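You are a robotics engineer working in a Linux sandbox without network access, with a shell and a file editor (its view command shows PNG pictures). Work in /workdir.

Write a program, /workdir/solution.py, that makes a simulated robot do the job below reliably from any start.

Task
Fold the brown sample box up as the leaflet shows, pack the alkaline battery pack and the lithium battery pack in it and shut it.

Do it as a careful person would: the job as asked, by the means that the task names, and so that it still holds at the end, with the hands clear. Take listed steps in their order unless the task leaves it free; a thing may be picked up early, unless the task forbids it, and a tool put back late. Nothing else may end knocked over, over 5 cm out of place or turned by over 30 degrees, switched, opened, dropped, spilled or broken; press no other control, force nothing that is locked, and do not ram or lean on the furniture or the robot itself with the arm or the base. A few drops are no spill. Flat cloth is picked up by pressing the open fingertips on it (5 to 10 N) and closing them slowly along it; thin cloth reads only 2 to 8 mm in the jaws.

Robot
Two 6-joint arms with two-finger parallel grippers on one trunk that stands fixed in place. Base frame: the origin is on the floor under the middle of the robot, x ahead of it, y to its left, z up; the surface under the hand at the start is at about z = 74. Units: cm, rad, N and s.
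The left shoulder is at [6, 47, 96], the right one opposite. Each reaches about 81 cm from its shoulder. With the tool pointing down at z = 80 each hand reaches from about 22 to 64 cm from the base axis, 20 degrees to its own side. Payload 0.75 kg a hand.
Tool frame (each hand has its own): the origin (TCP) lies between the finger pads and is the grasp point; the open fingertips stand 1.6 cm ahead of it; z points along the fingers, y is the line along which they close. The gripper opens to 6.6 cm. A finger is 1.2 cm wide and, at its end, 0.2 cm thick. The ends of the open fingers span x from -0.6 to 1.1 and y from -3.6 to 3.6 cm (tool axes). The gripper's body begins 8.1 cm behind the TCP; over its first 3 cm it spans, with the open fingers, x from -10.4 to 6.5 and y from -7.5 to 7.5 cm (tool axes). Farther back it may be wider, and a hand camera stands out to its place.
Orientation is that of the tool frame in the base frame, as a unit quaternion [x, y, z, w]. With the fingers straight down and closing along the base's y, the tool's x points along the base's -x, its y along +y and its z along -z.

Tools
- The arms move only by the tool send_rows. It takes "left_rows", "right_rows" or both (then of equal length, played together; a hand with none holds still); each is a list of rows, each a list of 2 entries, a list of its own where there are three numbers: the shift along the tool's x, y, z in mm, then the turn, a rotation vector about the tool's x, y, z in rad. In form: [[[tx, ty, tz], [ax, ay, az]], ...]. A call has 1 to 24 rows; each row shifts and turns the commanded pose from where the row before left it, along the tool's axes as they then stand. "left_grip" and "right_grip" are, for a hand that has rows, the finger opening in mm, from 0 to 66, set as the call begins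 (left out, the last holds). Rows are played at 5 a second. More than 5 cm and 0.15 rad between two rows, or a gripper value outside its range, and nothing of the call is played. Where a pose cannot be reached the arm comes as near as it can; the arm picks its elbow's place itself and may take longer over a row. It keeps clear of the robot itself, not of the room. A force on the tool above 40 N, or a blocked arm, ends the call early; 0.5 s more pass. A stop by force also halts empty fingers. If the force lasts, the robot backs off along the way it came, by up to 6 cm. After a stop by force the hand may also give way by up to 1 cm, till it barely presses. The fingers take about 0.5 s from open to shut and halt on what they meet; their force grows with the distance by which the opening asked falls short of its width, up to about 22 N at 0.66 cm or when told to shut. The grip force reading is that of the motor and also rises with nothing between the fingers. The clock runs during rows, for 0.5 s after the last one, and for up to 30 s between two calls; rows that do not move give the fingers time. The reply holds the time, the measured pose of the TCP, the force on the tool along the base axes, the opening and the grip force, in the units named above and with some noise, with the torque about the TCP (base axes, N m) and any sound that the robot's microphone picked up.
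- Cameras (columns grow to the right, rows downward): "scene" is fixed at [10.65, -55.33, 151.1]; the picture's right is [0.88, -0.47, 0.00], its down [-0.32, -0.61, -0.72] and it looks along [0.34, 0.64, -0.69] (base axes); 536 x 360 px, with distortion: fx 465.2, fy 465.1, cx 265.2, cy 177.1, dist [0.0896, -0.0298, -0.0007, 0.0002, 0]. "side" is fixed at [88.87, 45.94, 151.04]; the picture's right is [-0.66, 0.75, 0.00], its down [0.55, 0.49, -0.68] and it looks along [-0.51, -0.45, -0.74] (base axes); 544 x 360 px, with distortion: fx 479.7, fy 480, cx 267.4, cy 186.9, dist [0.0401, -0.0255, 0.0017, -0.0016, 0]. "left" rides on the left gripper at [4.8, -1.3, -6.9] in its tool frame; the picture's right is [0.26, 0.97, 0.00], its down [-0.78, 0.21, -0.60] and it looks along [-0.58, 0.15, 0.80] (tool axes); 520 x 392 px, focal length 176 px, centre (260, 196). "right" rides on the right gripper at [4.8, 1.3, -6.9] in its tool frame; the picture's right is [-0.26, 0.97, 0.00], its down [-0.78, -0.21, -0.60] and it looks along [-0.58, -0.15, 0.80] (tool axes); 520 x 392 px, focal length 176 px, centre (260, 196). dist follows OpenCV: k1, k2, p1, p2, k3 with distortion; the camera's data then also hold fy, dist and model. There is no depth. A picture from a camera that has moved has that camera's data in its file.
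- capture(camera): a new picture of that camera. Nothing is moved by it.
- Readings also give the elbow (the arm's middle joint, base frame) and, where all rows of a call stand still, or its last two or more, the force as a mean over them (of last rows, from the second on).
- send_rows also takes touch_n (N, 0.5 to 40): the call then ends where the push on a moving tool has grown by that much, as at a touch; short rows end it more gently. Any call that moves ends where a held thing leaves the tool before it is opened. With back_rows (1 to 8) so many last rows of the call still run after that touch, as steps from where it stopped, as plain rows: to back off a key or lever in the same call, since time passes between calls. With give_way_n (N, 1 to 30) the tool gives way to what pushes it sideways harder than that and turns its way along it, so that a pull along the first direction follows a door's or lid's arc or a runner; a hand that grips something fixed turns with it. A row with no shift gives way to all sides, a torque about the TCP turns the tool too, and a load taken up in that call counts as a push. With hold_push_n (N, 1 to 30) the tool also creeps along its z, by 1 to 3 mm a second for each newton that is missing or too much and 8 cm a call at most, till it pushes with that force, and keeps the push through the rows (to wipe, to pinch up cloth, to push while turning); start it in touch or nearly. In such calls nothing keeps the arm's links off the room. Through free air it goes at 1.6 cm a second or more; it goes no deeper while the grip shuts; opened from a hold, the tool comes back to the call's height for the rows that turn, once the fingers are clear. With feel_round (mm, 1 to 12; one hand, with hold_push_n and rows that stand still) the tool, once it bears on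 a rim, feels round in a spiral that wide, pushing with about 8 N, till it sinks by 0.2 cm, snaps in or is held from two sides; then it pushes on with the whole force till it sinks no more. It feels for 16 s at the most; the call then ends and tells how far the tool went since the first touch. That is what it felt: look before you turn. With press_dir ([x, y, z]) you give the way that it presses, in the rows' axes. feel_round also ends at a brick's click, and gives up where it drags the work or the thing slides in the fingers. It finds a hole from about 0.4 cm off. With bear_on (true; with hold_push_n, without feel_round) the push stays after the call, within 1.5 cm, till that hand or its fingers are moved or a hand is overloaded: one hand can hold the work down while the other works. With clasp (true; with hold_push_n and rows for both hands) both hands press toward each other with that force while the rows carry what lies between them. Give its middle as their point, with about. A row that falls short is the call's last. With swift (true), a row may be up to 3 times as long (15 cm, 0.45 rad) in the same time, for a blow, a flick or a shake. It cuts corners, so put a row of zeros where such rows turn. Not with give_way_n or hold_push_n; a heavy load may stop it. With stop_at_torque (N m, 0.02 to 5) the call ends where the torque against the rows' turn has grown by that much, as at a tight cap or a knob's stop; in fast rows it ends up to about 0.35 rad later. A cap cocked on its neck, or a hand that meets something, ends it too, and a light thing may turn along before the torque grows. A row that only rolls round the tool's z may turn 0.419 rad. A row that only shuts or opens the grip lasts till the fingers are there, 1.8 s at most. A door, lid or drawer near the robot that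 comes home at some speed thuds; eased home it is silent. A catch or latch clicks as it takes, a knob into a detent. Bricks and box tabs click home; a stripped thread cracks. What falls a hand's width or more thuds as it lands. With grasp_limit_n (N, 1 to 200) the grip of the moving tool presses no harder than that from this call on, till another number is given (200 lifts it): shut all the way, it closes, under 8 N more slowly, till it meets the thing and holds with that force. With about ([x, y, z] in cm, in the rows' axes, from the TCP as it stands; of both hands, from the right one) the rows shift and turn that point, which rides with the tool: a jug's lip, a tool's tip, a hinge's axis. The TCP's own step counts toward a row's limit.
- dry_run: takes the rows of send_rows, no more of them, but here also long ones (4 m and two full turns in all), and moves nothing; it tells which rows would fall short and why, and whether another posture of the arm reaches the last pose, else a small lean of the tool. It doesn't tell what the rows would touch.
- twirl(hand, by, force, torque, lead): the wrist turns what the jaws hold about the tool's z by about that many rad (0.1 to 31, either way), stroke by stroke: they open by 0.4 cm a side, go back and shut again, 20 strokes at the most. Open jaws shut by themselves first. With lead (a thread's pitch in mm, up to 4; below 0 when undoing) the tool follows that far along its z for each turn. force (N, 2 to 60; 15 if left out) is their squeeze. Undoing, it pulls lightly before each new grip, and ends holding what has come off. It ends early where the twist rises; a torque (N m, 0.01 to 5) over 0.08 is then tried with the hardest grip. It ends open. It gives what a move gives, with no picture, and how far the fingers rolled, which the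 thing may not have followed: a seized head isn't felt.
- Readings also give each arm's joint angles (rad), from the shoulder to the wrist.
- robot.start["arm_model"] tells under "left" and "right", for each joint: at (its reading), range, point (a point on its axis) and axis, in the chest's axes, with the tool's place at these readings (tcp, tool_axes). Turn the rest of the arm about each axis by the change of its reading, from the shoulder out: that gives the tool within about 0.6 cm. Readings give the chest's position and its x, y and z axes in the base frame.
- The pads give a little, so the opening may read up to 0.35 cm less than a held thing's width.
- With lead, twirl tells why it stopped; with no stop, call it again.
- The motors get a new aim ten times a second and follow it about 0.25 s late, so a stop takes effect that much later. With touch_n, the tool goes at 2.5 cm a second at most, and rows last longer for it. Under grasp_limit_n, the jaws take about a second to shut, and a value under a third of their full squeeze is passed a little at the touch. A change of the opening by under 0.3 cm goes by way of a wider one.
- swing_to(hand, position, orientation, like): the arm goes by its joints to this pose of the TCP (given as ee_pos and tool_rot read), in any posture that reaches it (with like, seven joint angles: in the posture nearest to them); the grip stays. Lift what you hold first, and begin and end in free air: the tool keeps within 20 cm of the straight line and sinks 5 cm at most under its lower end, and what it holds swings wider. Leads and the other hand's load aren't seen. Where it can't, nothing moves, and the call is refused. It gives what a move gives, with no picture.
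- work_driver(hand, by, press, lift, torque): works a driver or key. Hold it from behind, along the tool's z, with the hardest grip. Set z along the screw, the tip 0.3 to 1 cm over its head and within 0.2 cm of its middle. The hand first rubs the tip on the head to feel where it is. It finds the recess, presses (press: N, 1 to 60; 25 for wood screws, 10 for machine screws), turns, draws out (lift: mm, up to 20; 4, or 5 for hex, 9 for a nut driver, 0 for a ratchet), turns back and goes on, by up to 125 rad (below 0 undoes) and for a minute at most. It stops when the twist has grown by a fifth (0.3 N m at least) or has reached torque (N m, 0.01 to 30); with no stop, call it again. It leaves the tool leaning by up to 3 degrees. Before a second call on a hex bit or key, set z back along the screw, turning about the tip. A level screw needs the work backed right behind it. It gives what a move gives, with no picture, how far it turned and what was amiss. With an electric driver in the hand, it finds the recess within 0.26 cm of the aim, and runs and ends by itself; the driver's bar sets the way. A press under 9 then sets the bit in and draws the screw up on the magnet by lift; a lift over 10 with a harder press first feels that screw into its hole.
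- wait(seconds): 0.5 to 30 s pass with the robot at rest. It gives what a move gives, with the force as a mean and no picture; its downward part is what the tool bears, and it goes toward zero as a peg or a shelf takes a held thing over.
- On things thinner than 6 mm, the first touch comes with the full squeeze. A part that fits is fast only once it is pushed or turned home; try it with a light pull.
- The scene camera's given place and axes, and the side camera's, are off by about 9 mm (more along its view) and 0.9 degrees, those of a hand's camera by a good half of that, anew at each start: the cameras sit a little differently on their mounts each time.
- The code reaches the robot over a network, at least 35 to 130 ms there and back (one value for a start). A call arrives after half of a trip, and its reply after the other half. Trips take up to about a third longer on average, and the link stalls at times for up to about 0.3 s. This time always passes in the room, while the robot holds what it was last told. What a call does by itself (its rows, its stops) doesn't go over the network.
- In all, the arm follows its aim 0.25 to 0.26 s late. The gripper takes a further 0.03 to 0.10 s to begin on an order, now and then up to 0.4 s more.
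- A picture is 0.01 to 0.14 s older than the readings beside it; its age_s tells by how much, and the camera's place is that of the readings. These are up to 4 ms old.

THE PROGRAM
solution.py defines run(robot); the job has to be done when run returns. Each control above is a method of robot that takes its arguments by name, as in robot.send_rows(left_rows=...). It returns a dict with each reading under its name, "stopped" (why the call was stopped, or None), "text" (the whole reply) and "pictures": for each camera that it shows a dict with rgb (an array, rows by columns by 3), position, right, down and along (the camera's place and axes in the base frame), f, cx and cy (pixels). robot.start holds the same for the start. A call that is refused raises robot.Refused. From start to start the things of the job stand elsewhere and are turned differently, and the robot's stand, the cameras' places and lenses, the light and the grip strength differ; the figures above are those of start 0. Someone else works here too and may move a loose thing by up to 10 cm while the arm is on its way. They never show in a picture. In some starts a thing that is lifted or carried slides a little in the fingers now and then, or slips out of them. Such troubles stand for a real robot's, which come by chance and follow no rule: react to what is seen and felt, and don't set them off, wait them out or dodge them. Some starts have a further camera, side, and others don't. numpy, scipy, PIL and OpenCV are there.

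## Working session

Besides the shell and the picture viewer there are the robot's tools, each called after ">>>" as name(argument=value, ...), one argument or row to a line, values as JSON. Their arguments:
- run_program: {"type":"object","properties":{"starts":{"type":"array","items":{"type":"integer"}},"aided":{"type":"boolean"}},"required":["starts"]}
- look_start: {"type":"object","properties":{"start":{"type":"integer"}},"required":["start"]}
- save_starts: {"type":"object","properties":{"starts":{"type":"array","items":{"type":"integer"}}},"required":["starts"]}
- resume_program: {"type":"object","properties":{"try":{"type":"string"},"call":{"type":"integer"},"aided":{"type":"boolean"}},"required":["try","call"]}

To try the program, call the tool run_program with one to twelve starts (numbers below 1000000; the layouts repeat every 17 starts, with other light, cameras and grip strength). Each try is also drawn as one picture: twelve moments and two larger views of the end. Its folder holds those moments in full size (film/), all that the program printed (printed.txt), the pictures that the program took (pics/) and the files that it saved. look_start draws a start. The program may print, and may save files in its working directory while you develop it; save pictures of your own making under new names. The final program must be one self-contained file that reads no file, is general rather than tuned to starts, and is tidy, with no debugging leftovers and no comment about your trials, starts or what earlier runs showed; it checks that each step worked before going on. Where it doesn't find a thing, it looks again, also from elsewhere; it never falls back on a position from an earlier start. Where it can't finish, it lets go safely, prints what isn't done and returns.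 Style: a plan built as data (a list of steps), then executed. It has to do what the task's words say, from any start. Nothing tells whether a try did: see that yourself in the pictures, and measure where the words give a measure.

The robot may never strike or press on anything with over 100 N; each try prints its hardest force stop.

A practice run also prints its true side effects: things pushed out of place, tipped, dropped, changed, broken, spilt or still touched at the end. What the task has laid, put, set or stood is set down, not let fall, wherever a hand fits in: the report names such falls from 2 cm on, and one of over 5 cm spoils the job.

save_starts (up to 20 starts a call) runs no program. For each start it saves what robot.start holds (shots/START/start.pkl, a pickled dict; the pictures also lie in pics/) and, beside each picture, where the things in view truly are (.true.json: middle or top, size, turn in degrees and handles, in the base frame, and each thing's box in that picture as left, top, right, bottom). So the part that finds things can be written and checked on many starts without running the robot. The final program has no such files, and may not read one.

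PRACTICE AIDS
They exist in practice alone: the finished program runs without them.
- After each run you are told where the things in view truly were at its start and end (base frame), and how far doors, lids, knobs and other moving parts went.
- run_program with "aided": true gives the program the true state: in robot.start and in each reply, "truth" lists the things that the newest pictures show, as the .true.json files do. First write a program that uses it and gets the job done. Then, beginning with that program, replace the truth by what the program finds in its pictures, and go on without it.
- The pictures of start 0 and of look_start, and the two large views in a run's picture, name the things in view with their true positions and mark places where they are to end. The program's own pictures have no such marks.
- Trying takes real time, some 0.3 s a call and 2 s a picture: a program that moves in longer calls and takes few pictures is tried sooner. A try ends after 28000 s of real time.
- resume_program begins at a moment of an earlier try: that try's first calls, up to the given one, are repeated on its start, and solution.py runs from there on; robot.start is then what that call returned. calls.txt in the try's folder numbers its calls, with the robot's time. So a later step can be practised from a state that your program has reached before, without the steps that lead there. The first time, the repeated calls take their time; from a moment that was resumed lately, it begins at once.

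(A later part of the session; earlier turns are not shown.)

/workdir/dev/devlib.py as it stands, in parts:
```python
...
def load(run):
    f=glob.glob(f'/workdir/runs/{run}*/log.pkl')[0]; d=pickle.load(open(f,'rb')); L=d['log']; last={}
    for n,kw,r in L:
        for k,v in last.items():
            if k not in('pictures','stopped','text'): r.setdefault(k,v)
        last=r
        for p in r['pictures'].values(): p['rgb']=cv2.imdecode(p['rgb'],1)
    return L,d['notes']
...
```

```bash
cd /workdir; cat dev/c_world.py dev/d_fit.py
```

```text
# ---------------------------------------------------------------- what the robot knows

def hand_camera_mount(hand):
    s = 1 if hand == "right" else -1
    right, along = unit([-0.2567 * s, 0.9665, 0]), unit([-0.5772, -0.1534 * s, 0.8021])
    down = unit(np.cross(along, right))
    return pose([4.75, 1.3 * s, -6.93], np.column_stack([np.cross(down, along), down, along]))


class View:
    """One picture, with its lens and the arm's readings when it was taken."""

    def __init__(self, camera, picture, joints, widths):
        self.camera, self.lens, self.joints, self.widths = camera, picture, joints, widths
        self.rgb = picture["rgb"].astype(np.float32)
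        self.size = np.array(self.rgb.shape[1::-1])
        self.grey = gaussian_filter(self.rgb.mean(2), 0.7)
        self.warmth = gaussian_filter(self.rgb[..., 0] - self.rgb[..., 2], 0.7)

    def pixels(self, points):
        """Pixels of points that are given in the camera's frame."""
        lens = self.lens
        depth = np.maximum(points[..., 2], 0.3)
        x, y = points[..., 0] / depth, points[..., 1] / depth
        if "dist" in lens:
            k1, k2, p1, p2, k3 = lens["dist"]
            r = np.minimum(x * x + y * y, 1.5)
            g = 1 + r * (k1 + r * (k2 + r * k3))
            x, y = x * g + 2 * p1 * x * y + p2 * (r + 2 * x * x), y * g + p1 * (r + 2 * y * y) + 2 * p2 * x * y
        return np.stack([lens["cx"] + lens["f"] * x, lens["cy"] + lens.get("fy", lens["f"]) * y], -1)

    def inside(self, pixels, margin=3):
        return ((pixels > margin) & (pixels < self.size - 1 - margin)).all(-1)


def sample(image, pixels):
    return map_coordinates(image, [pixels[..., 1], pixels[..., 0]], order=1, mode="nearest")


class World:
    """A Kalman filter over the arms' and cameras' errors, the box's pose and its hinges."""

    def __init__(self, start):
        self.chains = {hand: Chain(start, hand) for hand in HANDS}
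        self.fixed = {name: pose(p["position"], Rotation.from_matrix(
            np.column_stack([p["right"], p["down"], p["along"]])).as_matrix())
            for name, p in start["pictures"].items() if name not in HANDS}
        spreads = {"box": [5, 5, 0.15, 0.001, 0.001, 0.3], "hinges": [0.2] * len(HINGES),
                   "jitter": [0.05] * 3 + [0.002] * 3}
        for hand in HANDS:
            spreads[hand, "offsets"] = [0.025, 0.02, 0.02, 0.05, 0.04, 0.05]
            spreads[hand, "sag"] = [1e-4, 0.015, 0.015, 0.02, 0.02, 1e-4]
            spreads[hand] = [0.4, 0.4, 0.6] + [0.007] * 3
        for name in self.fixed:
            spreads[name] = [0.7, 0.7, 1.2] + [0.012] * 3
        ends = np.cumsum([len(s) for s in spreads.values()])
        self.index = {key: np.arange(end - len(s), end) for (key, s), end in zip(spreads.items(), ends)}
        self.spreads = spreads
        self.x = np.zeros(ends[-1])
        self.cov = np.diag(np.concatenate(list(spreads.values())) ** 2)

    def reset(self, index, values, spreads):
        self.x[index] = values
        self.cov[index, :] = self.cov[:, index] = 0
        self.cov[index, index] = np.square(spreads)

    def place_box(self, x, y, yaw, shift=3.0, twist=0.15):
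        self.reset(self.index["box"][[0, 1, 5]], [x, y, yaw], [shift, shift, twist])

    def box_may_have_moved(self, shift, twist):
        index = self.index["box"][[0, 1, 5]]
        self.cov[index, index] += np.square([shift, shift, twist])

    def expect(self, name, angle, spread):
        self.reset(self.index["hinges"][[HINGES.index(name)]], [angle], [spread])

    def part(self, key, x=None):
        return (self.x if x is None else x)[self.index[key]]

    def angles(self, x=None):
        return dict(zip(HINGES, self.part("hinges", x)))

    def box(self, x=None):
        b = self.part("box", x)
        return pose(b[:3] + TABLE_Z * EZ, turn([b[3], b[4], 0]) @ turn(b[5] * EZ))

    def joint_errors(self, hand, q, x=None):
        return self.part((hand, "offsets"), x) + self.part((hand, "sag"), x) * self.chains[hand].weight_levers(q)

    def tool(self, hand, q, x=None):
        """Where the tool truly is at these readings."""
        return self.chains[hand].forward(q + self.joint_errors(hand, q, x))

    def readings_for(self, hand, target, q):
        """The readings, near q, at which the tool truly is at target, and the miss."""
        errors = self.joint_errors(hand, q)
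        true, miss = self.chains[hand].solve(target, q + errors)
        return true - self.joint_errors(hand, true - errors), miss

    def mount(self, hand, x=None):
        return hand_camera_mount(hand) @ nudge(self.part(hand, x))

    def camera(self, view, x=None):
        name = view.camera
        if name in HANDS:
            t = self.tool(name, view.joints[name], x) @ self.mount(name, x)
        else:
            t = self.fixed[name] @ nudge(self.part(name, x))
        return t @ nudge(self.part("jitter", x))

    def step(self, x, jac, residuals, weights):
        """One Gauss-Newton step from x, with the filter's state as the prior."""
        info = jac.T @ (jac * weights[:, None])
        cov = np.linalg.solve(np.eye(len(x)) + self.cov @ info, self.cov)
        return self.x + cov @ (info @ (x - self.x) - jac.T @ (weights * residuals)), (cov + cov.T) / 2


def finger_edges(width):
    """Points on the fingers' outline as the hand camera sees it, their tangents, and a point within."""
    points, tangents, within = [], [], []
    for s in (1, -1):
        near = np.array([TIP_X + TIP_HALF, s * (width / 2 - 0.04), TIP_Z])
        far = near - 2 * TIP_HALF * EX
        up_near, up_far = np.array([0.189, s * 0.477, -1]), np.array([-0.332, s * 0.084, -1])
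        for a, b in ((0.8 * near + 0.2 * far, 0.2 * near + 0.8 * far), (near + 0.3 * up_near, near + 2.2 * up_near),
                     (far + 0.3 * up_far, far + 2.8 * up_far)):
            points += list(np.linspace(a, b, 10))
            tangents += [b - a] * 10
            within += [(near + far + up_near + up_far) / 2] * 10
    return np.array(points), np.array(tangents), np.array(within)


def edge_normals(view, to_camera, points, tangents, outward):
    """Pixels of edge points, and the edges' normals in the picture."""
    pixels = view.pixels(apply(to_camera, points))
    along = view.pixels(apply(to_camera, points + 0.02 * tangents)) - pixels
    normals = along[:, ::-1] * [1, -1] / (np.linalg.norm(along, axis=1)[:, None] + 1e-9)
    out = view.pixels(apply(to_camera, points + 0.02 * outward)) - pixels
    return pixels, normals * np.where((out * normals).sum(1) < 0, -1, 1)[:, None]


def calibrate_mount(world, view):
    """Find how a hand camera sits on its gripper from the open fingers in its picture."""
    hand = view.camera
    points, tangents, within = finger_edges(view.widths[hand])
    light = gaussian_filter(view.rgb.max(2), 0.6)
    shade = np.log(light + 25)
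    to_camera = inverse(hand_camera_mount(hand))
    _, normals = edge_normals(view, to_camera, points, tangents, points - within)
    sideways = np.arange(-1.6, 1.6, 0.08)
    shifts = np.stack(np.meshgrid(sideways, sideways, np.arange(-2, 2.1, 0.25)), -1).reshape(-1, 3)
    pixels = view.pixels(apply(to_camera, points) - shifts[:, None])
    contrast = sample(shade, pixels + 2.5 * normals) - sample(shade, pixels - 2.5 * normals)
    x = world.x.copy()
    x[world.index[hand][:3]] = shifts[np.minimum(contrast, 0.5).mean(1).argmax()]
    for reach in (6, 4, 3, 2, 2):
        pixels, normals = edge_normals(view, inverse(world.mount(hand, x)), points, tangents, points - within)
        offsets = np.arange(-reach, reach + 0.01, 0.1)
        line = pixels[:, None] + normals[:, None] * offsets[:, None]
        rise = sample(light, line + normals[:, None]) - sample(light, line - normals[:, None])
        miss = -offsets[rise.argmax(1)]
        jac = np.zeros((len(points), len(x)))
        for i in world.index[hand]:
            moved = view.pixels(apply(inverse(world.mount(hand, x + 1e-4 * (np.arange(len(x)) == i))), points))
            jac[:, i] = ((moved - pixels) * normals).sum(1) / 1e-4
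        found = rise.max(1) > 10
        x, cov = world.step(x, jac, miss, found / (1 + (3 * miss / reach) ** 2) / 0.7 ** 2)
    if np.mean(found & (np.abs(miss) < 0.8)) < 0.7:
        return False
    world.x, world.cov = x, cov
    return True


# ---------------------------------------------------------------- seeing the box

GRID = 20


def flat_labels():
    """A map of the flat blank: which panel lies at each place, or -1."""
    labels = np.full((50 * GRID, 28 * GRID), -1, np.int32)
    for i, outline in [(i, PANELS[n][3]) for i, n in enumerate(NAMES)] + [(-1, slot) for slot in SLOTS]:
        corners = np.round(((np.array(outline) + [14, 18]) * GRID - 0.5) * 16).astype(np.int32)
        cv2.fillPoly(labels, [corners], i, shift=4)
    return labels


LABELS = flat_labels()


def label_at(points):
    cells = np.clip(np.nan_to_num((points[..., :2] + [14, 18]) * GRID), 0, [28 * GRID - 1, 50 * GRID - 1]).astype(int)
    return LABELS[cells[..., 1], cells[..., 0]]


def blank_edges():
    """Points along all panels' edges: place, tangent, outward way, panel, and the panel joined there or -1."""
    rows = []
    for i, name in enumerate(NAMES):
        for outline in [PANELS[name][3]] + (SLOTS if name == "floor" else []):
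            corners = np.c_[np.array(outline, float), np.zeros(len(outline))]
            for a, b in zip(corners, np.roll(corners, -1, 0)):
                count = int(np.linalg.norm(b - a) / 0.4)
                for share in (np.arange(count) + 0.5) / max(count, 1) if count > 1 else ():
                    point, tangent = a + share * (b - a), unit(b - a)
                    out = np.cross(tangent, EZ)
                    out = -out if label_at(point + 0.1 * out) == i else out
                    rows.append((point, tangent, out, i, label_at(point + 0.1 * out)))
    return [np.array(column) for column in zip(*rows)]


EDGE_POINTS, EDGE_TANGENTS, EDGE_OUT, EDGE_PANEL, EDGE_JOINED = blank_edges()
CARRIED_BY = np.array([[hinge in lineage(name) for hinge in HINGES] for name in NAMES])


def first_hit(poses, eye, points):
    """For rays from the eye through points: the first panel hit (or -1), and how far along (1 at the point)."""
    panel, share = np.full(len(points), -1), np.full(len(points), np.inf)
    for i, name in enumerate(NAMES):
        back = inverse(poses[name])
        origin, rays = apply(back, eye), (points - eye) @ back[:3, :3].T
        face = CARD if origin[2] > CARD / 2 else 0
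        t = (face - origin[2]) / np.where(np.abs(rays[:, 2]) < 1e-9, 1e-9, rays[:, 2])
        hit = (t > 0) & (t < share) & (label_at(origin + t[:, None] * rays) == i)
        panel[hit], share[hit] = i, t[hit]
    return panel, share


def gripper_hulls(width):
    """Convex pieces that cover a gripper, in its tool frame: two fingers, the body and its bracket."""
    def slab(xs, ys, z):
        return [(x, y, z) for x in xs for y in ys]
    fingers = [slab((-0.15, 0.9), (s * width / 2, s * (width / 2 + 0.2)), TIP_Z)
               + slab((-2.3, 2.1), (s * width / 2, s * (width / 2 + 2.8)), -4.0)
               + slab((-2.3, 2.1), (s * width / 2, s * (width / 2 + 2.8)), -8.1) for s in (1, -1)]
    body = slab((-4, 4), (-7.5, 7.5), -8.1) + slab((-4, 4), (-7.5, 7.5), -11) + slab((-4, 4), (-3, 3), -22)
    bracket = slab((-10.4, -4), (-2.5, 2.5), -7.5) + slab((-10.4, -4), (-2.5, 2.5), -13)
    return [np.array(piece) for piece in fingers + [body, bracket]]


def robot_mask(world, view, margin=4):
    """The part of a picture that the grippers and forearms may cover."""
    mask = np.zeros(view.grey.shape, np.uint8)
    to_camera = inverse(world.camera(view))
    cube = np.array([(x, y, z) for x in (-1, 1) for y in (-1, 1) for z in (-1, 1)])
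    for hand in HANDS:
        hulls = gripper_hulls(view.widths[hand])
        if hand == view.camera:
            pieces = [apply(inverse(world.mount(hand)), hull) for hull in hulls[:2]]
        else:
            tool = to_camera @ world.tool(hand, view.joints[hand])
            joints = apply(to_camera, world.chains[hand].links(view.joints[hand])[1])
            pieces = [apply(tool, hull) for hull in hulls]
            pieces += [np.vstack([joints[a] + 3.5 * cube, joints[b] + 3.5 * cube]) for a, b in ((1, 2), (2, 4))]
        for piece in pieces:
            dense = np.concatenate([(piece[:, None] * t + piece * (1 - t)).reshape(-1, 3) for t in (0, 0.15, 0.3, 0.5)])
            dense = dense[dense[:, 2] > 1]
            if len(dense):
                outline = cv2.convexHull(np.clip(view.pixels(dense), -3000, 3000).round().astype(np.int32))
                cv2.fillConvexPoly(mask, outline, 1)
    return cv2.dilate(mask, np.ones((2 * margin + 1,) * 2))


class Edges:
    """The box's edges that a view should show in a given state."""

    def __init__(self, world, view, x, mask, only=None):
        self.view, self.mask = view, mask
        self.to_camera = inverse(world.camera(view, x)) @ world.box(x)
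        self.poses = poses = panel_poses(world.angles(x))
        eye = inverse(self.to_camera)[:3, 3]
        stack = np.array([poses[name] for name in NAMES])
        height = ((eye - stack[:, :3, 3]) * stack[:, :3, 2]).sum(1) - CARD / 2
        keep = EDGE_JOINED < EDGE_PANEL
        if only is not None:
            keep &= CARRIED_BY[EDGE_PANEL, HINGES.index(only)] & (EDGE_JOINED != NAMES.index(PANELS[only][0]))
        panel, joined = EDGE_PANEL[keep], EDGE_JOINED[keep]
        rots = stack[panel, :3, :3]
        flat = EDGE_POINTS[keep] + CARD * (height[panel] > 0)[:, None] * EZ
        points, tangents, out = (np.einsum("nij,nj->ni", rots, v) for v in (flat, EDGE_TANGENTS[keep], EDGE_OUT[keep]))
        points += stack[panel, :3, 3]
        pixels, normals = edge_normals(view, self.to_camera, points, tangents, out)
        distance = np.linalg.norm(points - eye, axis=1)
        depth = apply(self.to_camera, points)[:, 2]
        across = np.cross(tangents, (points - eye) / distance[:, None])
        across *= np.sign((across * out).sum(1))[:, None] / (np.linalg.norm(across, axis=1)[:, None] + 1e-9)
        beyond, beyond_at = first_hit(poses, eye, points + 0.2 * across)
        front_at = first_hit(poses, eye, points - 0.05 * across)[1]
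        seen = (depth > 3) & view.inside(pixels) & (sample(mask, pixels) == 0)
        seen &= (np.minimum(front_at, beyond_at) > 1 - 0.6 / distance)
        bend = (rots[:, :, 2] * stack[joined, :3, 2]).sum(1)
        crease = (joined >= 0) & (bend > cosd(12)) & (height[panel] > 0)
        kind = np.where(crease, CREASE, np.where(beyond < 0, OUTLINE, SEAM))
        self.points, self.pixels, self.normals, self.panel, self.kind, self.depth = (
            a[seen] for a in (points, pixels, normals, panel, kind, depth))

    def strength(self, offsets):
        """How well the picture shows each edge at these offsets along its normal; 1 is barely."""
        view, normals = self.view, self.normals[:, None]
        line = self.pixels[:, None] + normals * offsets[:, None]
        step = np.abs(sample(view.grey, line - normals) - sample(view.grey, line + normals))
        brown = sample(view.warmth, line - 2.5 * normals) > 0.33 * (sample(view.grey, line - 2.5 * normals) + 10)
        outline = (sample(view.warmth, line - normals) - sample(view.warmth, line + normals)) * brown
        wide = np.clip(0.3 * view.lens["f"] / self.depth, 1.5, 6)[:, None, None] * normals
        valley = np.minimum(sample(view.grey, line - wide), sample(view.grey, line + wide)) - sample(view.grey, line)
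        kind = self.kind[:, None]
        strength = np.where(kind == OUTLINE, outline / 9, np.where(kind == CREASE, valley / 3, step / 5))
        return strength * view.inside(line) * (sample(self.mask, line) == 0)

    def jacobian(self, world, x):
        """How each edge moves along its normal with the state."""
        view, jac = self.view, np.zeros((len(self.points), len(x)))
        in_camera = apply(self.to_camera, self.points)
        pull = np.stack([((view.pixels(in_camera + 1e-3 * e) - self.pixels) * self.normals).sum(1) / 1e-3
                         for e in np.eye(3)], 1) @ self.to_camera[:3, :3]
        wrench = np.c_[pull, np.cross(self.points, pull)]
        keys = ["box", "jitter", view.camera] + [(view.camera, k) for k in ("offsets", "sag") if view.camera in HANDS]
        back = inverse(self.to_camera)
        for i in np.concatenate([world.index[key] for key in keys]):
            y = x + 1e-5 * (np.arange(len(x)) == i)
            moved = back @ inverse(world.camera(view, y)) @ world.box(y)
            jac[:, i] = wrench @ np.r_[moved[:3, 3], moved[2, 1], moved[0, 2], moved[1, 0]] / 1e-5
        for k, name in enumerate(HINGES):
            t = self.poses[name]
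            axis = t[:3, :3] @ PANELS[name][2]
            twist = np.r_[np.cross(apply(t, hinge_point(name)), axis), axis] * np.pi / 180
            jac[:, world.index["hinges"][k]] = wrench @ twist * CARRIED_BY[self.panel, k]
        return jac


OUTLINE, CREASE, SEAM = range(3)


def fit_box(world, view, x=None):
    """Fit the model to a picture. Gives the state, its covariance and the share of the edges that were found."""
    world.reset(world.index["jitter"], 0, world.spreads["jitter"])
    mask = robot_mask(world, view)
    x = world.x.copy() if x is None else x
    cov, share = world.cov, 0.0
    for limit in (30, 24, 16, 10, 6, 4, 3, 2.5):
        edges = Edges(world, view, x, mask)
        if len(edges.points) < 25:
            return x, cov, 0.0
        jac = edges.jacobian(world, x)
        doubt = np.sqrt(np.einsum("ni,ij,nj->n", jac, world.cov, jac))
        reach = np.clip(2.5 * doubt, 2.5, limit)
        offsets = np.arange(-limit, limit + 0.01, 0.25)
        strength = np.minimum(edges.strength(offsets), np.inf if limit < 8 else 4)
        strength = strength * (np.abs(offsets) <= reach[:, None]) * (1 - 0.4 * (offsets / reach[:, None]) ** 2 * (limit > 4))
        miss = -offsets[strength.argmax(1)]
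        found = (strength.max(1) > 1) & (np.abs(miss) < reach - 0.2) & ((edges.kind == OUTLINE) | (reach < 8))
        spread = np.hypot(1.2, 0.15 * view.lens["f"] / edges.depth) * np.where(edges.kind == OUTLINE, 1, 1.5)
        residuals = miss
        for _ in range(3):
            weights = found / spread ** 2 / (1 + (residuals / np.maximum(reach / 4, 0.8)) ** 2)
            new, cov = world.step(x, jac, miss, weights)
            residuals = miss + jac @ (new - x)
        x = new
        sure = edges.kind == OUTLINE
        share = (found & (np.abs(residuals) < 1.5))[sure].sum() / max(sure.sum(), 20)
    return x, cov, share
```

```bash
cd /workdir; cat dev/e_move.py dev/rec.py dev/xlib.py dev/x4.py dev/build.sh dev/devlib.py dev/mont.py dev/an7.py
```

```text
# ---------------------------------------------------------------- moving

STIFFNESS = np.array([150, 265, 230, 40, 50, 30]) * 100.0    # N cm / rad
FRICTION = np.radians([0.2, 0.35, 0.48, 0.3, 0.33, 0.3])
LOADED_FRICTION = np.radians([0, 1.0, 0, 0, 0, 0])
DROOP = np.radians([0, 0.85, 0.1, 0, 0, 0])


class Aim:
    """A pose that a tool is to truly reach, at so many cm a row, pressing with a force (N, base axes)."""

    def __init__(self, tool, pace=3.0, press=(0, 0, 0)):
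        self.tool, self.pace, self.press = tool, pace, np.array(press, float)


class Arm:
    """Turns aims into rows, leading each joint by the angle that its friction holds it back."""

    def __init__(self, world, hand, q):
        self.world, self.hand, self.chain = world, hand, world.chains[hand]
        self.lag = np.zeros((2, 6))
        self.restart(q, self.chain.forward(q))

    def restart(self, q, command):
        self.q, self.command, self.way, self.press = q, command, np.zeros(6), np.zeros(3)

    def lead(self, q, way, press):
        levers = self.chain.weight_levers(q)
        tool, points, axes = self.chain.links(q)
        torque = np.cross(axes, apply(tool, [TIP_X, 0, TIP_Z]) - points) @ press
        learnt = (self.lag[0] * (1 - way) + self.lag[1] * (1 + way)) / 2
        return way * (FRICTION + LOADED_FRICTION * np.abs(levers)) - DROOP * levers + learnt + torque / STIFFNESS

    def stations(self, aims, q):
        """The joint readings and force for each row along the aims."""
        here, press, out = self.world.tool(self.hand, q), self.press, []
        for aim in aims:
            d = gap(here, aim.tool)
            count = int(np.ceil(max(np.linalg.norm(d[:3]) / aim.pace, np.linalg.norm(d[3:]) / min(0.11, 0.1 * aim.pace),
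                                    np.linalg.norm(aim.press - press) / 4, 0.5)))
            for share in np.arange(1, count + 1) / count:
                q, miss = self.world.readings_for(self.hand, blend(here, aim.tool, share), q)
                if miss > 0.3:
                    raise Failed(f"the {self.hand} hand cannot reach {np.round(aim.tool[:3, 3], 1)}")
                out.append((q, press + share * (aim.press - press)))
            here, press = aim.tool, aim.press
        return out

    def commands(self, stations, q):
        """The commanded poses that bring the arm from readings q through the stations."""
        out, way = [], self.way
        for target, press in stations:
            way = np.clip(way + (target - q) / 0.001, -1, 1)
            q = target
            out.append((self.chain.forward(q + self.lead(q, way, press)), q, way, press))
        return out

    def learn(self, before, q):
        """Take in how far the joints that just ran freely have fallen short."""
        ran = (np.abs(self.way) == 1) & ((q - before) * self.way > 0.004)
        short = np.clip(self.q - q, -0.01, 0.01) * ran
        self.lag += 0.5 * short * np.array([self.way < 0, self.way > 0])


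def row_between(a, b):
    step = inverse(a) @ b
    return [(10 * step[:3, 3]).tolist(), rotvec_of(step[:3, :3]).tolist()]


class Rig:
    """The robot, driven by true poses."""

    def __init__(self, robot):
        self.robot = robot
        self.world = World(robot.start)
        self.read(robot.start)
        self.arms = {hand: Arm(self.world, hand, self.joints[hand]) for hand in HANDS}

    def read(self, reply):
        self.reply = reply
        self.joints = {hand: np.array(reply[hand + "_joint angles"])[JOINTS] for hand in HANDS}
        self.widths = {hand: reply[hand + "_gripper_width"] for hand in HANDS}

    def tool(self, hand):
        return self.world.tool(hand, self.joints[hand])

    def view(self, camera):
        return View(camera, self.robot.capture(camera=camera)["pictures"][camera], self.joints, self.widths)

    def swing(self, hand, target):
        """Go through free air by the joints; afterwards the commanded pose is known."""
        arm = self.arms[hand]
        q, _ = self.world.readings_for(hand, target, self.joints[hand])
        command = arm.chain.forward(q)
        self.read(self.robot.swing_to(hand=hand, position=command[:3, 3].tolist(),
                                      orientation=Rotation.from_matrix(command[:3, :3]).as_quat().tolist(),
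                                      like=np.insert(q, 2, 0).tolist()))
        arm.restart(q, command)

    def move(self, aims, grips=None, free=False):
        """Play {hand: [Aim, ...]} together; grips gives {hand: opening in cm}."""
        grips = grips or {}
        plans = {}
        for hand, path in aims.items():
            arm, q = self.arms[hand], self.joints[hand]
            plans[hand] = arm.commands(arm.stations(path, q), q)
        last = {hand: self.arms[hand].command for hand in plans}
        rows = []
        for i in range(max(len(plan) for plan in plans.values())):
            states = {hand: plan[min(i, len(plan) - 1)] for hand, plan in plans.items()}
            steps = [gap(last[hand], states[hand][0]) for hand in plans]
            count = int(max(max(np.linalg.norm(d[:3]) / 4.8, np.linalg.norm(d[3:]) / 0.145) for d in steps)) + 1
            for share in np.arange(1, count + 1) / count:
                rows.append({hand: (blend(last[hand], s[0], share), *s[1:]) for hand, s in states.items()})
            last = {hand: state[0] for hand, state in states.items()}
        for first in range(0, len(rows), 24):
            call, before = {}, self.joints
            for hand in plans:
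                arm = self.arms[hand]
                call[hand + "_rows"] = []
                for row in rows[first:first + 24]:
                    call[hand + "_rows"].append(row_between(arm.command, row[hand][0]))
                    arm.command, arm.q, arm.way, arm.press = row[hand]
                if hand in grips:
                    call[hand + "_grip"] = 10 * grips[hand]
            self.read(self.robot.send_rows(**call))
            if self.reply["stopped"]:
                raise Failed(f"a move was stopped: {self.reply['stopped']}")
            for hand in plans if free else ():
                self.arms[hand].learn(before[hand], self.joints[hand])


import pickle, traceback, builtins
np.set_printoptions(precision=2, suppress=True, linewidth=200)
LOGF = open('log.txt', 'w')
def say(*a):
    builtins.print(*a, file=LOGF, flush=True)
class Rec:
    """development wrapper: logs every call"""
    def __init__(s, robot):
        s._r = robot; s.start = robot.start; s.Refused = robot.Refused; s.log = [('start', {}, s._slim(robot.start))]; s.notes = {}; s.truth = {}; s.clock = 0; s._t(robot.start)
    def _t(s, r):
        s.clock = r.get('clock', s.clock)
        s.fresh = {t['name'].replace('brown sample box', '').strip(): t for t in r.get('truth', [])}
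        s.truth.update(s.fresh)
    def _slim(s, r):
        o = {k: v for k, v in r.items() if k not in ('pictures',)}
        o['pictures'] = {c: dict(p) for c, p in r.get('pictures', {}).items()}
        for p in o['pictures'].values():
            p['rgb'] = cv2.imencode('.png', p['rgb'])[1]
        return o
    def __getattr__(s, n):
        def f(**kw):
            r = getattr(s._r, n)(**kw); s.log.append((n, kw, s._slim(r))); s._t(r); return r
        return f
    def save(s):
        pickle.dump({'log': s.log, 'notes': s.notes}, open('log.pkl', 'wb'))
    def state(s):
        T = s.fresh
        a = ' '.join('%s=%.0f' % (''.join(w[0] for w in n.split()) + n[-1] * (n[-4:] == 'flap'), t['now']) for n, t in sorted(T.items()) if 'now' in t and abs(t['now']) > 0.5)
        x = T.get('')
        return '#%d t=%.0f box %s %s/%s | %s' % (len(s.log) - 1, s.clock, x and x['centre'], x and x['yaw'], x and x['tilt'], a)
TRUE_NAME = {'front wall': 'front', 'wall top': 'top', 'inner wall': 'inner', 'back wall': 'back', 'lid': 'lid', 'lid flap': 'flap'}
for _n, _s in (('right', 1), ('left', -1)):
    TRUE_NAME.update({_n + ' side': ('side', _s), _n + ' lid wing': ('wing', _s), _n + ' front ear': ('ear', _s, -1), _n + ' back ear': ('ear', _s, 1)})
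def true_box(T):
    t = T['']; yaw = np.radians(t['yaw']); c = np.array(t['centre'][:2])
    return c[0], c[1], yaw
def hand_rot(lean, camera, side=0):
    """lean: horizontal vector (deg) the hand's body leans toward; camera: heading of the camera side"""
    x = unit(camera); z = -EZ
    R = np.column_stack([x, np.cross(z, x), z])
    return turn(np.radians(np.cross(EZ, [lean[0], lean[1], 0]))) @ R
class X:
    def __init__(s, robot):
        s.r = robot; s.rig = Rig(robot); s.w = s.rig.world
        s.w.place_box(*true_box(robot.truth), 0.1, 0.006)
        if robot.start['clock'] < 1:
            vs = {c: View(c, p, s.rig.joints, s.rig.widths) for c, p in robot.start['pictures'].items()}
            for h in HANDS: say('mount', calibrate_mount(s.w, vs[h]))
            for c in vs: s.fit(vs[c])
    def sync(s):
        for n, t in s.r.fresh.items():
            if n in TRUE_NAME: s.w.expect(TRUE_NAME[n], t['now'], .3)
    def fit(s, v):
        s.sync()
        x, cov, sh = fit_box(s.w, v)
        msg = ''
        if v.camera in HANDS:
            tipb = lambda x: apply(inverse(s.w.box(x)) @ s.w.tool(v.camera, v.joints[v.camera], x), [.39, 0, 1.6])
            msg = tipb(x) - tipb(s.w.x)
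        if sh > .5: s.w.x, s.w.cov = x, cov
        s.r.notes[len(s.r.log) - 1] = (s.w.x.copy(), s.w.cov.copy())
        say('  look', v.camera, round(sh, 2), msg, s.w.part('box')[:3], np.degrees(s.w.part('box')[5]).round(1))
    def look(s, *cams):
        for c in cams: s.fit(s.rig.view(c))
    def snap(s, *cams):
        for c in cams:
            s.rig.view(c); s.r.notes[len(s.r.log) - 1] = (s.w.x.copy(), s.w.cov.copy())
    def T(s, p, R, fy=0):
        """tool pose for the fingertip's lowest corner level at p"""
        p = np.array(p, float) + EZ * TIP_HALF * abs(R[2, 0])
        return s.w.box() @ pose(p - R @ [TIP_X, fy, TIP_Z], R)
    def tip(s, h, fy=0):
        t = inverse(s.w.box()) @ s.rig.tool(h)
        return apply(t, [TIP_X, fy, TIP_Z]) - EZ * TIP_HALF * abs(t[2, 0])
    def go(s, h, pts, R, pace=3., press=0, fy=0, grip=None, free=None):
        if np.ndim(pts) == 1: pts = [pts]
        s.rig.move({h: [Aim(s.T(p, R, fy), pace, -press * EZ) for p in pts]}, None if grip is None else {h: grip}, free=(pts[-1][2] > 4.5) if free is None else free)
        say(h[0], np.array(pts[-1], float), 'err', s.tip(h, fy) - pts[-1], 'F', s.rig.reply[h + '_ft_force'], s.r.state())
def run(robot):
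    robot = Rec(robot)
    try: run2(X(robot))
    except Exception: say(traceback.format_exc()); print(traceback.format_exc()[-600:])
    finally: robot.save()
def run2(s):
    RL = hand_rot((0, -28), EY); RR = hand_rot((0, 20), -EY)
    s.rig.swing('left', s.T((0, -14, 18), RL)); say(s.tip('left'), s.r.state())
    s.rig.swing('right', s.T((8, 14, 18), RR)); say(s.tip('right'), s.r.state())
    s.go('left', (0, -12, 16), RL); s.go('right', (8, 10, 16), RR); s.look('left', 'right')
    s.go('left', (0, -4, 5), RL, grip=0); s.go('right', (13, 3, 5), RR, grip=0); s.look('left', 'right')
    s.go('left', (0, -4, 1), RL, 1, free=True); s.go('left', (0, -4, .25), RL, .4)
    for f in (3, 6, 10): s.go('left', (0, -4, .25), RL, .4, press=f)
    s.go('right', (13, 2, 1), RR, 1, free=True); s.look('right')
    s.go('right', (13, 2, 0), RR, .4); s.go('right', (13, 2, 0), RR, .4, press=2);  s.look('right')
    for x in (12.4, 12, 11.6, 11.2): s.go('right', (x, 2, 0), RR, .3, press=2)
    s.look('right')
    for x, z in ((11.2, .3), (11.2, .6), (11.1, 1), (10.8, 1.5), (10.2, 2), (9.5, 2.4), (8.5, 2.6)): s.go('right', (x, 2, z), RR, .3)
    s.snap('right', 'left', 'scene')
    s.go('right', (12.5, 2, 4), RR, 1)
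    s.snap('right')
#!/bin/bash
cd /workdir/dev; cat [a-z]_*.py rec.py "$@" > ../solution.py; python3 -m py_compile ../solution.py; date
import pickle, sys, glob, os, numpy as np, cv2
np.set_printoptions(precision=2,suppress=True,linewidth=200)
D='/workdir/dev/'
def source(files): return ''.join(open(D+f).read() for f in files)
def parts(): return sorted(os.path.basename(f) for f in glob.glob(D+'[a-z]_*.py'))
exec(compile(source(parts()),'sol','exec'))
def load(run):
    f=glob.glob(f'/workdir/runs/{run}*/log.pkl')[0]; d=pickle.load(open(f,'rb')); L=d['log']; last={}
    for n,kw,r in L:
        for k,v in last.items():
            if k not in('pictures','stopped','text'): r.setdefault(k,v)
        last=r
        for p in r['pictures'].values(): p['rgb']=cv2.imdecode(p['rgb'],1)
    return L,d['notes']
def view_of(r,cam):
    return View(cam,r['pictures'][cam],{h:np.array(r[h+'_joint angles'])[JOINTS] for h in HANDS},{h:r[h+'_gripper_width'] for h in HANDS})
def overlay(w,v,x=None,S=2,mask=True):
    x=w.x if x is None else x
    im=cv2.resize(v.lens['rgb'][...,::-1],None,fx=S,fy=S,interpolation=cv2.INTER_CUBIC); im=(255*(im/255.)**.8).astype(np.uint8)
    m=robot_mask(w,v); e=Edges(w,v,x,m)
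    for p,k in zip(e.pixels,e.kind): cv2.circle(im,tuple((((p+.5)*S-.5)*4).round().astype(int)),5,[(255,0,0),(0,160,0),(0,0,255)][k],-1,shift=2)
    if mask: cv2.drawContours(im,cv2.findContours(cv2.resize(m,None,fx=S,fy=S),cv2.RETR_LIST,cv2.CHAIN_APPROX_SIMPLE)[0],-1,(0,255,255),1)
    return im
def sheet(ims,cols,name='a'):
    H=max(i.shape[0] for i in ims);W=max(i.shape[1] for i in ims); out=np.zeros((H*-(-len(ims)//cols),W*cols,3),np.uint8)
    for k,i in enumerate(ims): out[k//cols*H:k//cols*H+i.shape[0],k%cols*W:k%cols*W+i.shape[1]]=i
    cv2.imwrite(f'/workdir/v/{name}.png',out)
import sys,cv2,numpy as np,glob,os
# usage: mont.py run scale cols names...
run=glob.glob(f'/workdir/runs/{sys.argv[1]}*')[0]; sc=float(sys.argv[2]); cols=int(sys.argv[3])
names=sys.argv[4:] or sorted(os.path.basename(f)[:-4] for f in glob.glob(run+'/pics/*.png') if not os.path.basename(f).startswith('000'))
ims=[]
for n in names:
    for f in sorted(glob.glob(f'{run}/pics/{n}*.png') or glob.glob(f'{run}/{n}*.png')):
        im=cv2.imread(f); c=np.zeros((392,560,3),np.uint8); h,w=min(392,im.shape[0]),min(560,im.shape[1]); c[:h,:w]=im[:h,:w]
        c=cv2.resize(c,None,fx=sc,fy=sc,interpolation=cv2.INTER_CUBIC if sc>1 else cv2.INTER_AREA)
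        c=(255*(c/255.)**0.8).astype(np.uint8)
        cv2.putText(c,os.path.basename(f)[:-4],(4,14),0,.5,(0,255,255),1); ims.append(c)
while len(ims)%cols: ims.append(np.zeros_like(ims[0]))
cv2.imwrite('/workdir/v/a.png',np.vstack([np.hstack(ims[i:i+cols]) for i in range(0,len(ims),cols)]))
from devlib import *
def joint_log(run):
    L,N=load(run); w=World(L[0][2]); cmd={}; out=[]; prev={}
    for i,(n,kw,r) in enumerate(L):
        if n=='swing_to': cmd[kw['hand']]=pose(kw['position'],Rotation.from_quat(kw['orientation']).as_matrix()); hs=[kw['hand']]
        elif n=='send_rows':
            hs=[h for h in HANDS if h+'_rows' in kw and h in cmd]
            for h in hs:
                for a,b in kw[h+'_rows']: cmd[h]=cmd[h]@pose(np.array(a)/10,turn(np.array(b)))
        else: hs=[]
        for h in hs:
            q=np.array(r[h+'_joint angles'])[JOINTS]; c=w.chains[h]; qc,_=c.solve(cmd[h],q); tool,P,A=c.links(q)
            out.append((i,h,q,q-prev.get(h,q),q-qc,c.weight_levers(q),np.cross(A,tool[:3,3]-P)@r[h+'_ft_force']/100,tool[2,3])); prev[h]=q
    return out
if __name__=='__main__':
    for o in joint_log(sys.argv[1]): print(o[0],o[1][0],'dq',np.degrees(o[3]).round(1),'err',np.degrees(o[4]),'lev',o[5][1:3],'tau',o[6][:3].round(1))
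```

View /workdir/start0/pics/000_scene.png

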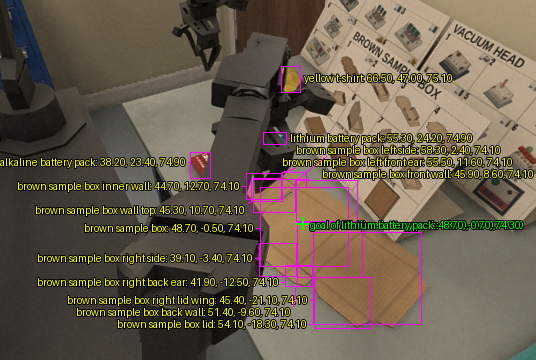

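```bash
cd /workdir; ls runs/005_start6 runs/005_start6/pics v; cat runs/005_start6/log.txt; cat runs/005_start6/printed.txt | head; python3 -c "
import json
d=json.load(open('start0/pics/000_scene.true.json')) if __import__('os').path.exists('start0/pics/000_scene.true.json') else json.load(open('shots/0/pics/000_scene.true.json'))
for t in (d if isinstance(d,list) else d.get('things',d)): print(t)
"
```

```text
runs/005_start6:
calls.txt
film
film.png
log.pkl
log.txt
pics
printed.txt
solution.py

runs/005_start6/pics:
000_left.json
000_left.png
000_right.json
000_right.png
000_scene.json
000_scene.png
000_side.json
000_side.png
006_left.json
006_left.png
007_right.json
007_right.png
011_left.json
011_left.png
012_right.json
012_right.png
020_right.json
020_right.png
024_right.json
024_right.png
030_right.json
030_right.png
040_right.json
040_right.png
041_left.json
041_left.png
042_scene.json
042_scene.png
044_right.json
044_right.png

v:
a.png
all_left_0.png
all_left_1.png
all_right_0.png
all_right_1.png
all_scene_0.png
all_scene_1.png
all_side_0.png
all_side_1.png
ortho.png
s0_left.png
s0_right.png
s0_scene.png
s0_side.png
mount True
mount True
  look scene 0.98  [43.41 -2.22 -0.02] -175.9
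  look right 0.98 [ 0.08 -0.99 -0.16] [43.44 -2.21  0.01] -175.9
  look left 1.0 [-0.09  0.37  0.29] [43.45 -2.21  0.01] -175.9
  look side 0.9  [43.45 -2.21  0.01] -175.8
[  0.31 -14.51  17.36] #1 t=5 box [43.4, -2.2, 74.1] -176.0/0 | 
[ 8.24 14.08 16.48] #2 t=7 box [43.4, -2.2, 74.1] -176.0/0 | 
l [  0. -12.  16.] err [ 0.39 -0.14 -0.59] F [-8.3, 6.2, 0.5] #3 t=8 box [43.4, -2.2, 74.1] -176.0/0 | 
r [ 8. 10. 16.] err [ 0.27  0.23 -0.64] F [-6.9, -6.9, 0.5] #4 t=9 box [43.4, -2.2, 74.1] -176.0/0 | 
  look left 1.0 [-0.24 -0.21 -0.17] [43.44 -2.21 -0.  ] -175.8
  look right 0.98 [-0.21 -0.01  0.32] [43.47 -2.18 -0.  ] -175.7
l [ 0. -4.  5.] err [ 0.07 -0.31 -0.48] F [-8.8, 8.7, 3.3] #7 t=12 box [43.4, -2.2, 74.1] -176.0/0 | 
r [13.  3.  5.] err [ 0.1   0.09 -0.37] F [-5.0, -6.7, 4.5] #8 t=13 box [43.4, -2.2, 74.1] -176.0/0 | 
  look left 0.97 [-0.04 -0.07 -0.1 ] [43.48 -2.19 -0.01] -175.7
  look right 1.0 [-0.03 -0.09 -0.03] [43.5  -2.18  0.04] -175.7
l [ 0. -4.  1.] err [-0.02  0.02 -0.24] F [-5.8, 7.7, 5.2] #11 t=16 box [43.4, -2.2, 74.1] -176.0/0 | 
l [ 0.   -4.    0.25] err [-0.03  0.12  0.28] F [-5.8, 8.0, 7.1] #12 t=17 box [43.4, -2.2, 74.1] -176.0/0 | 
l [ 0.   -4.    0.25] err [-0.03  0.12  0.28] F [-0.6, -1.3, 10.3] #13 t=18 box [43.4, -2.2, 74.1] -176.0/0 | 
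l [ 0.   -4.    0.25] err [-0.11  0.08  0.3 ] F [1.0, -3.0, 11.1] #14 t=18 box [43.4, -2.2, 74.1] -176.0/0 | 
l [ 0.   -4.    0.25] err [-0.11  0.08  0.3 ] F [8.8, -11.1, 16.8] #15 t=19 box [43.4, -2.2, 74.1] -176.0/0 | 
r [13.  2.  1.] err [ 0.07 -0.03 -0.23] F [-4.8, -6.4, 4.9] #16 t=20 box [43.4, -2.2, 74.1] -176.0/0 | 
  look right 1.0 [0.01 0.02 0.  ] [43.5  -2.18  0.03] -175.7
r [13.  2.  0.] err [ 0.11 -0.07  0.25] F [-7.9, -9.5, 10.4] #18 t=22 box [43.4, -2.2, 74.1] -176.0/0 | 
r [13.  2.  0.] err [ 0.07 -0.09  0.2 ] F [-11.6, -11.0, 12.3] #19 t=22 box [43.4, -2.1, 74.1] -176.0/0 | 
  look right 0.95 [-0.01  0.02  0.01] [43.5  -2.18  0.03] -175.7
r [12.4  2.   0. ] err [ 0.62 -0.03  0.19] F [-14.3, -12.4, 15.7] #21 t=24 box [43.4, -2.1, 74.1] -176.0/0 | 
r [12.  2.  0.] err [ 0.76 -0.24  0.25] F [-14.9, -12.4, 14.6] #22 t=25 box [43.3, -2.1, 74.1] -176.0/0 | 
r [11.6  2.   0. ] err [ 1.03 -0.24  0.16] F [-14.0, -9.7, 15.2] #23 t=27 box [43.3, -2.1, 74.1] -176.0/0 | 
r [11.2  2.   0. ] err [ 1.01 -0.39  0.21] F [-16.2, -11.3, 13.4] #24 t=28 box [43.3, -2.1, 74.1] -176.0/0 | 
  look right 0.9 [-0.01  0.01  0.01] [43.5  -2.19  0.02] -175.7
r [11.2  2.   0.3] err [ 0.8  -0.36 -0.1 ] F [-11.9, -8.4, 10.8] #26 t=30 box [43.3, -2.1, 74.1] -176.0/0 | 
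r [11.2  2.   0.6] err [ 0.82 -0.29 -0.4 ] F [1.4, 11.3, -2.4] #27 t=31 box [43.3, -2.1, 74.1] -176.0/0 | 
r [11.1  2.   1. ] err [ 0.88 -0.06 -0.66] F [-5.3, 1.6, -6.4] #28 t=33 box [43.4, -2.1, 74.1] -176.0/0 | rs=1
r [10.8  2.   1.5] err [ 1.13  0.01 -1.01] F [-7.9, -0.8, -1.2] #29 t=35 box [43.4, -2.0, 74.1] -175.0/0 | rs=2
r [10.2  2.   2. ] err [ 0.1   0.2  -0.68] F [-1.9, -1.2, -5.3] #30 t=37 box [43.4, -2.0, 74.1] -175.0/0 | rs=1
r [9.5 2.  2.4] err [ 0.15  0.14 -0.55] F [-1.3, -1.0, -4.9] #31 t=38 box [43.4, -2.0, 74.1] -175.0/0 | rs=1
r [8.5 2.  2.6] err [-0.05  0.02  0.08] F [-4.6, -4.0, -2.7] #32 t=40 box [43.4, -2.0, 74.1] -175.0/0 | rs=1
r [12.5  2.   4. ] err [ 0.24  0.29 -0.76] F [7.2, 7.1, -5.1] #36 t=42 box [43.4, -2.0, 74.1] -175.0/0 | rs=1
{'name': 'brown sample box', 'centre': [48.7, -0.5, 74.1], 'size': [16.3, 15.3, 0.3], 'yaw': -163.0, 'tilt': 0, 'foot_top_z': [74.0, 74.3], 'box': [260, 187, 348, 266]}
{'name': 'alkaline battery pack', 'centre': [38.2, 23.4, 74.9], 'size': [10.8, 5.0, 1.9], 'yaw': -89.0, 'tilt': 0, 'foot_top_z': [74.0, 75.9], 'box': [190, 152, 210, 178]}
{'name': 'brown sample box inside', 'top': [48.7, -0.7, 74.3], 'size': [13.6, 11.6], 'yaw': -163.0}
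{'name': 'lithium battery pack', 'centre': [55.3, 24.2, 74.9], 'size': [10.8, 5.0, 1.9], 'yaw': -143.0, 'tilt': 0, 'foot_top_z': [74.0, 75.9], 'box': [263, 132, 286, 144]}
{'name': 'brown sample box right side', 'centre': [39.1, -3.4, 74.1], 'moves': 'turns', 'axis': [-0.29, 0.96, 0.0], 'pivot': [40.9, -2.9, 74.1], 'now': 0.0, 'shut_open': [90.0, 0.0], 'box': [259, 243, 296, 276]}
{'name': 'brown sample box right back ear', 'centre': [41.9, -12.5, 74.1], 'handles': [[42.7, -13.8, 74.1]], 'moves': 'turns', 'axis': [-0.96, -0.29, 0.0], 'pivot': [41.2, -10.5, 74.1], 'now': 0.0, 'shut_open': [90.0, 0.0], 'box': [285, 265, 312, 286]}
{'name': 'brown sample box right front ear', 'centre': [36.3, 5.8, 74.1], 'handles': [[36.2, 7.5, 74.1]], 'moves': 'turns', 'axis': [0.96, 0.29, 0.0], 'pivot': [36.9, 3.6, 74.1], 'now': 0.0, 'shut_open': [90.0, 0.0]}
{'name': 'brown sample box inner wall', 'centre': [44.7, 12.7, 74.1], 'handles': [[44.4, 13.7, 74.1]], 'moves': 'turns', 'axis': [0.96, 0.29, 0.0], 'pivot': [45.2, 11.0, 74.1], 'now': 0.0, 'shut_open': [90.0, 0.0], 'box': [246, 173, 281, 199]}
{'name': 'yellow t-shirt', 'centre': [66.5, 47.0, 75.1], 'corners': [[55.6, 56.3, 75.4], [55.4, 37.1, 75.0], [77.8, 36.4, 74.9], [77.7, 57.1, 74.7]], 'top_z': 77.2, 'own_corners': [[78.5, 49.4, 75.3], [78.3, 42.8, 74.9], [69.7, 40.0, 74.9], [69.8, 54.2, 75.1]], 'lies_open': 0.27, 'neck': [79.0, 47.2, 74.8], 'box': [281, 66, 300, 92]}
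{'name': 'brown sample box right lid wing', 'centre': [45.4, -21.1, 74.1], 'handles': [[45.0, -22.1, 74.1]], 'moves': 'turns', 'axis': [-0.29, 0.96, 0.0], 'pivot': [46.7, -20.5, 74.1], 'now': 0.0, 'shut_open': [90.0, 0.0], 'box': [314, 277, 371, 328]}
{'name': 'brown sample box back wall', 'centre': [51.4, -9.6, 74.1], 'moves': 'turns', 'axis': [-0.96, -0.29, 0.0], 'pivot': [50.9, -7.9, 74.1], 'now': -0.0, 'shut_open': [90.0, 0.0], 'box': [297, 222, 362, 277]}
{'name': 'brown sample box wall top', 'centre': [45.3, 10.7, 74.1], 'moves': 'turns', 'axis': [0.96, 0.29, 0.0], 'pivot': [45.4, 10.3, 74.1], 'now': 0.0, 'shut_open': [90.0, 0.0], 'box': [251, 178, 282, 201]}
{'name': 'brown sample box left front ear', 'centre': [55.5, 11.6, 74.1], 'handles': [[54.2, 12.9, 74.1]], 'moves': 'turns', 'axis': [0.96, 0.29, 0.0], 'pivot': [56.2, 9.4, 74.1], 'now': 0.0, 'shut_open': [90.0, 0.0], 'box': [282, 172, 306, 187]}
{'name': 'brown sample box front wall', 'centre': [45.9, 8.6, 74.1], 'moves': 'turns', 'axis': [0.96, 0.29, 0.0], 'pivot': [46.5, 6.8, 74.1], 'now': -0.0, 'shut_open': [90.0, 0.0], 'box': [253, 179, 295, 212]}
{'name': 'brown sample box lid', 'centre': [54.1, -18.3, 74.1], 'moves': 'turns', 'axis': [-0.96, -0.29, 0.0], 'pivot': [52.0, -11.4, 74.1], 'now': -0.0, 'shut_open': [90.0, 0.0], 'box': [313, 232, 421, 324]}
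{'name': 'brown sample box left side', 'centre': [58.3, 2.4, 74.1], 'moves': 'turns', 'axis': [0.29, -0.96, 0.0], 'pivot': [56.5, 1.8, 74.1], 'now': 0.0, 'shut_open': [90.0, 0.0], 'box': [296, 180, 357, 221]}
```

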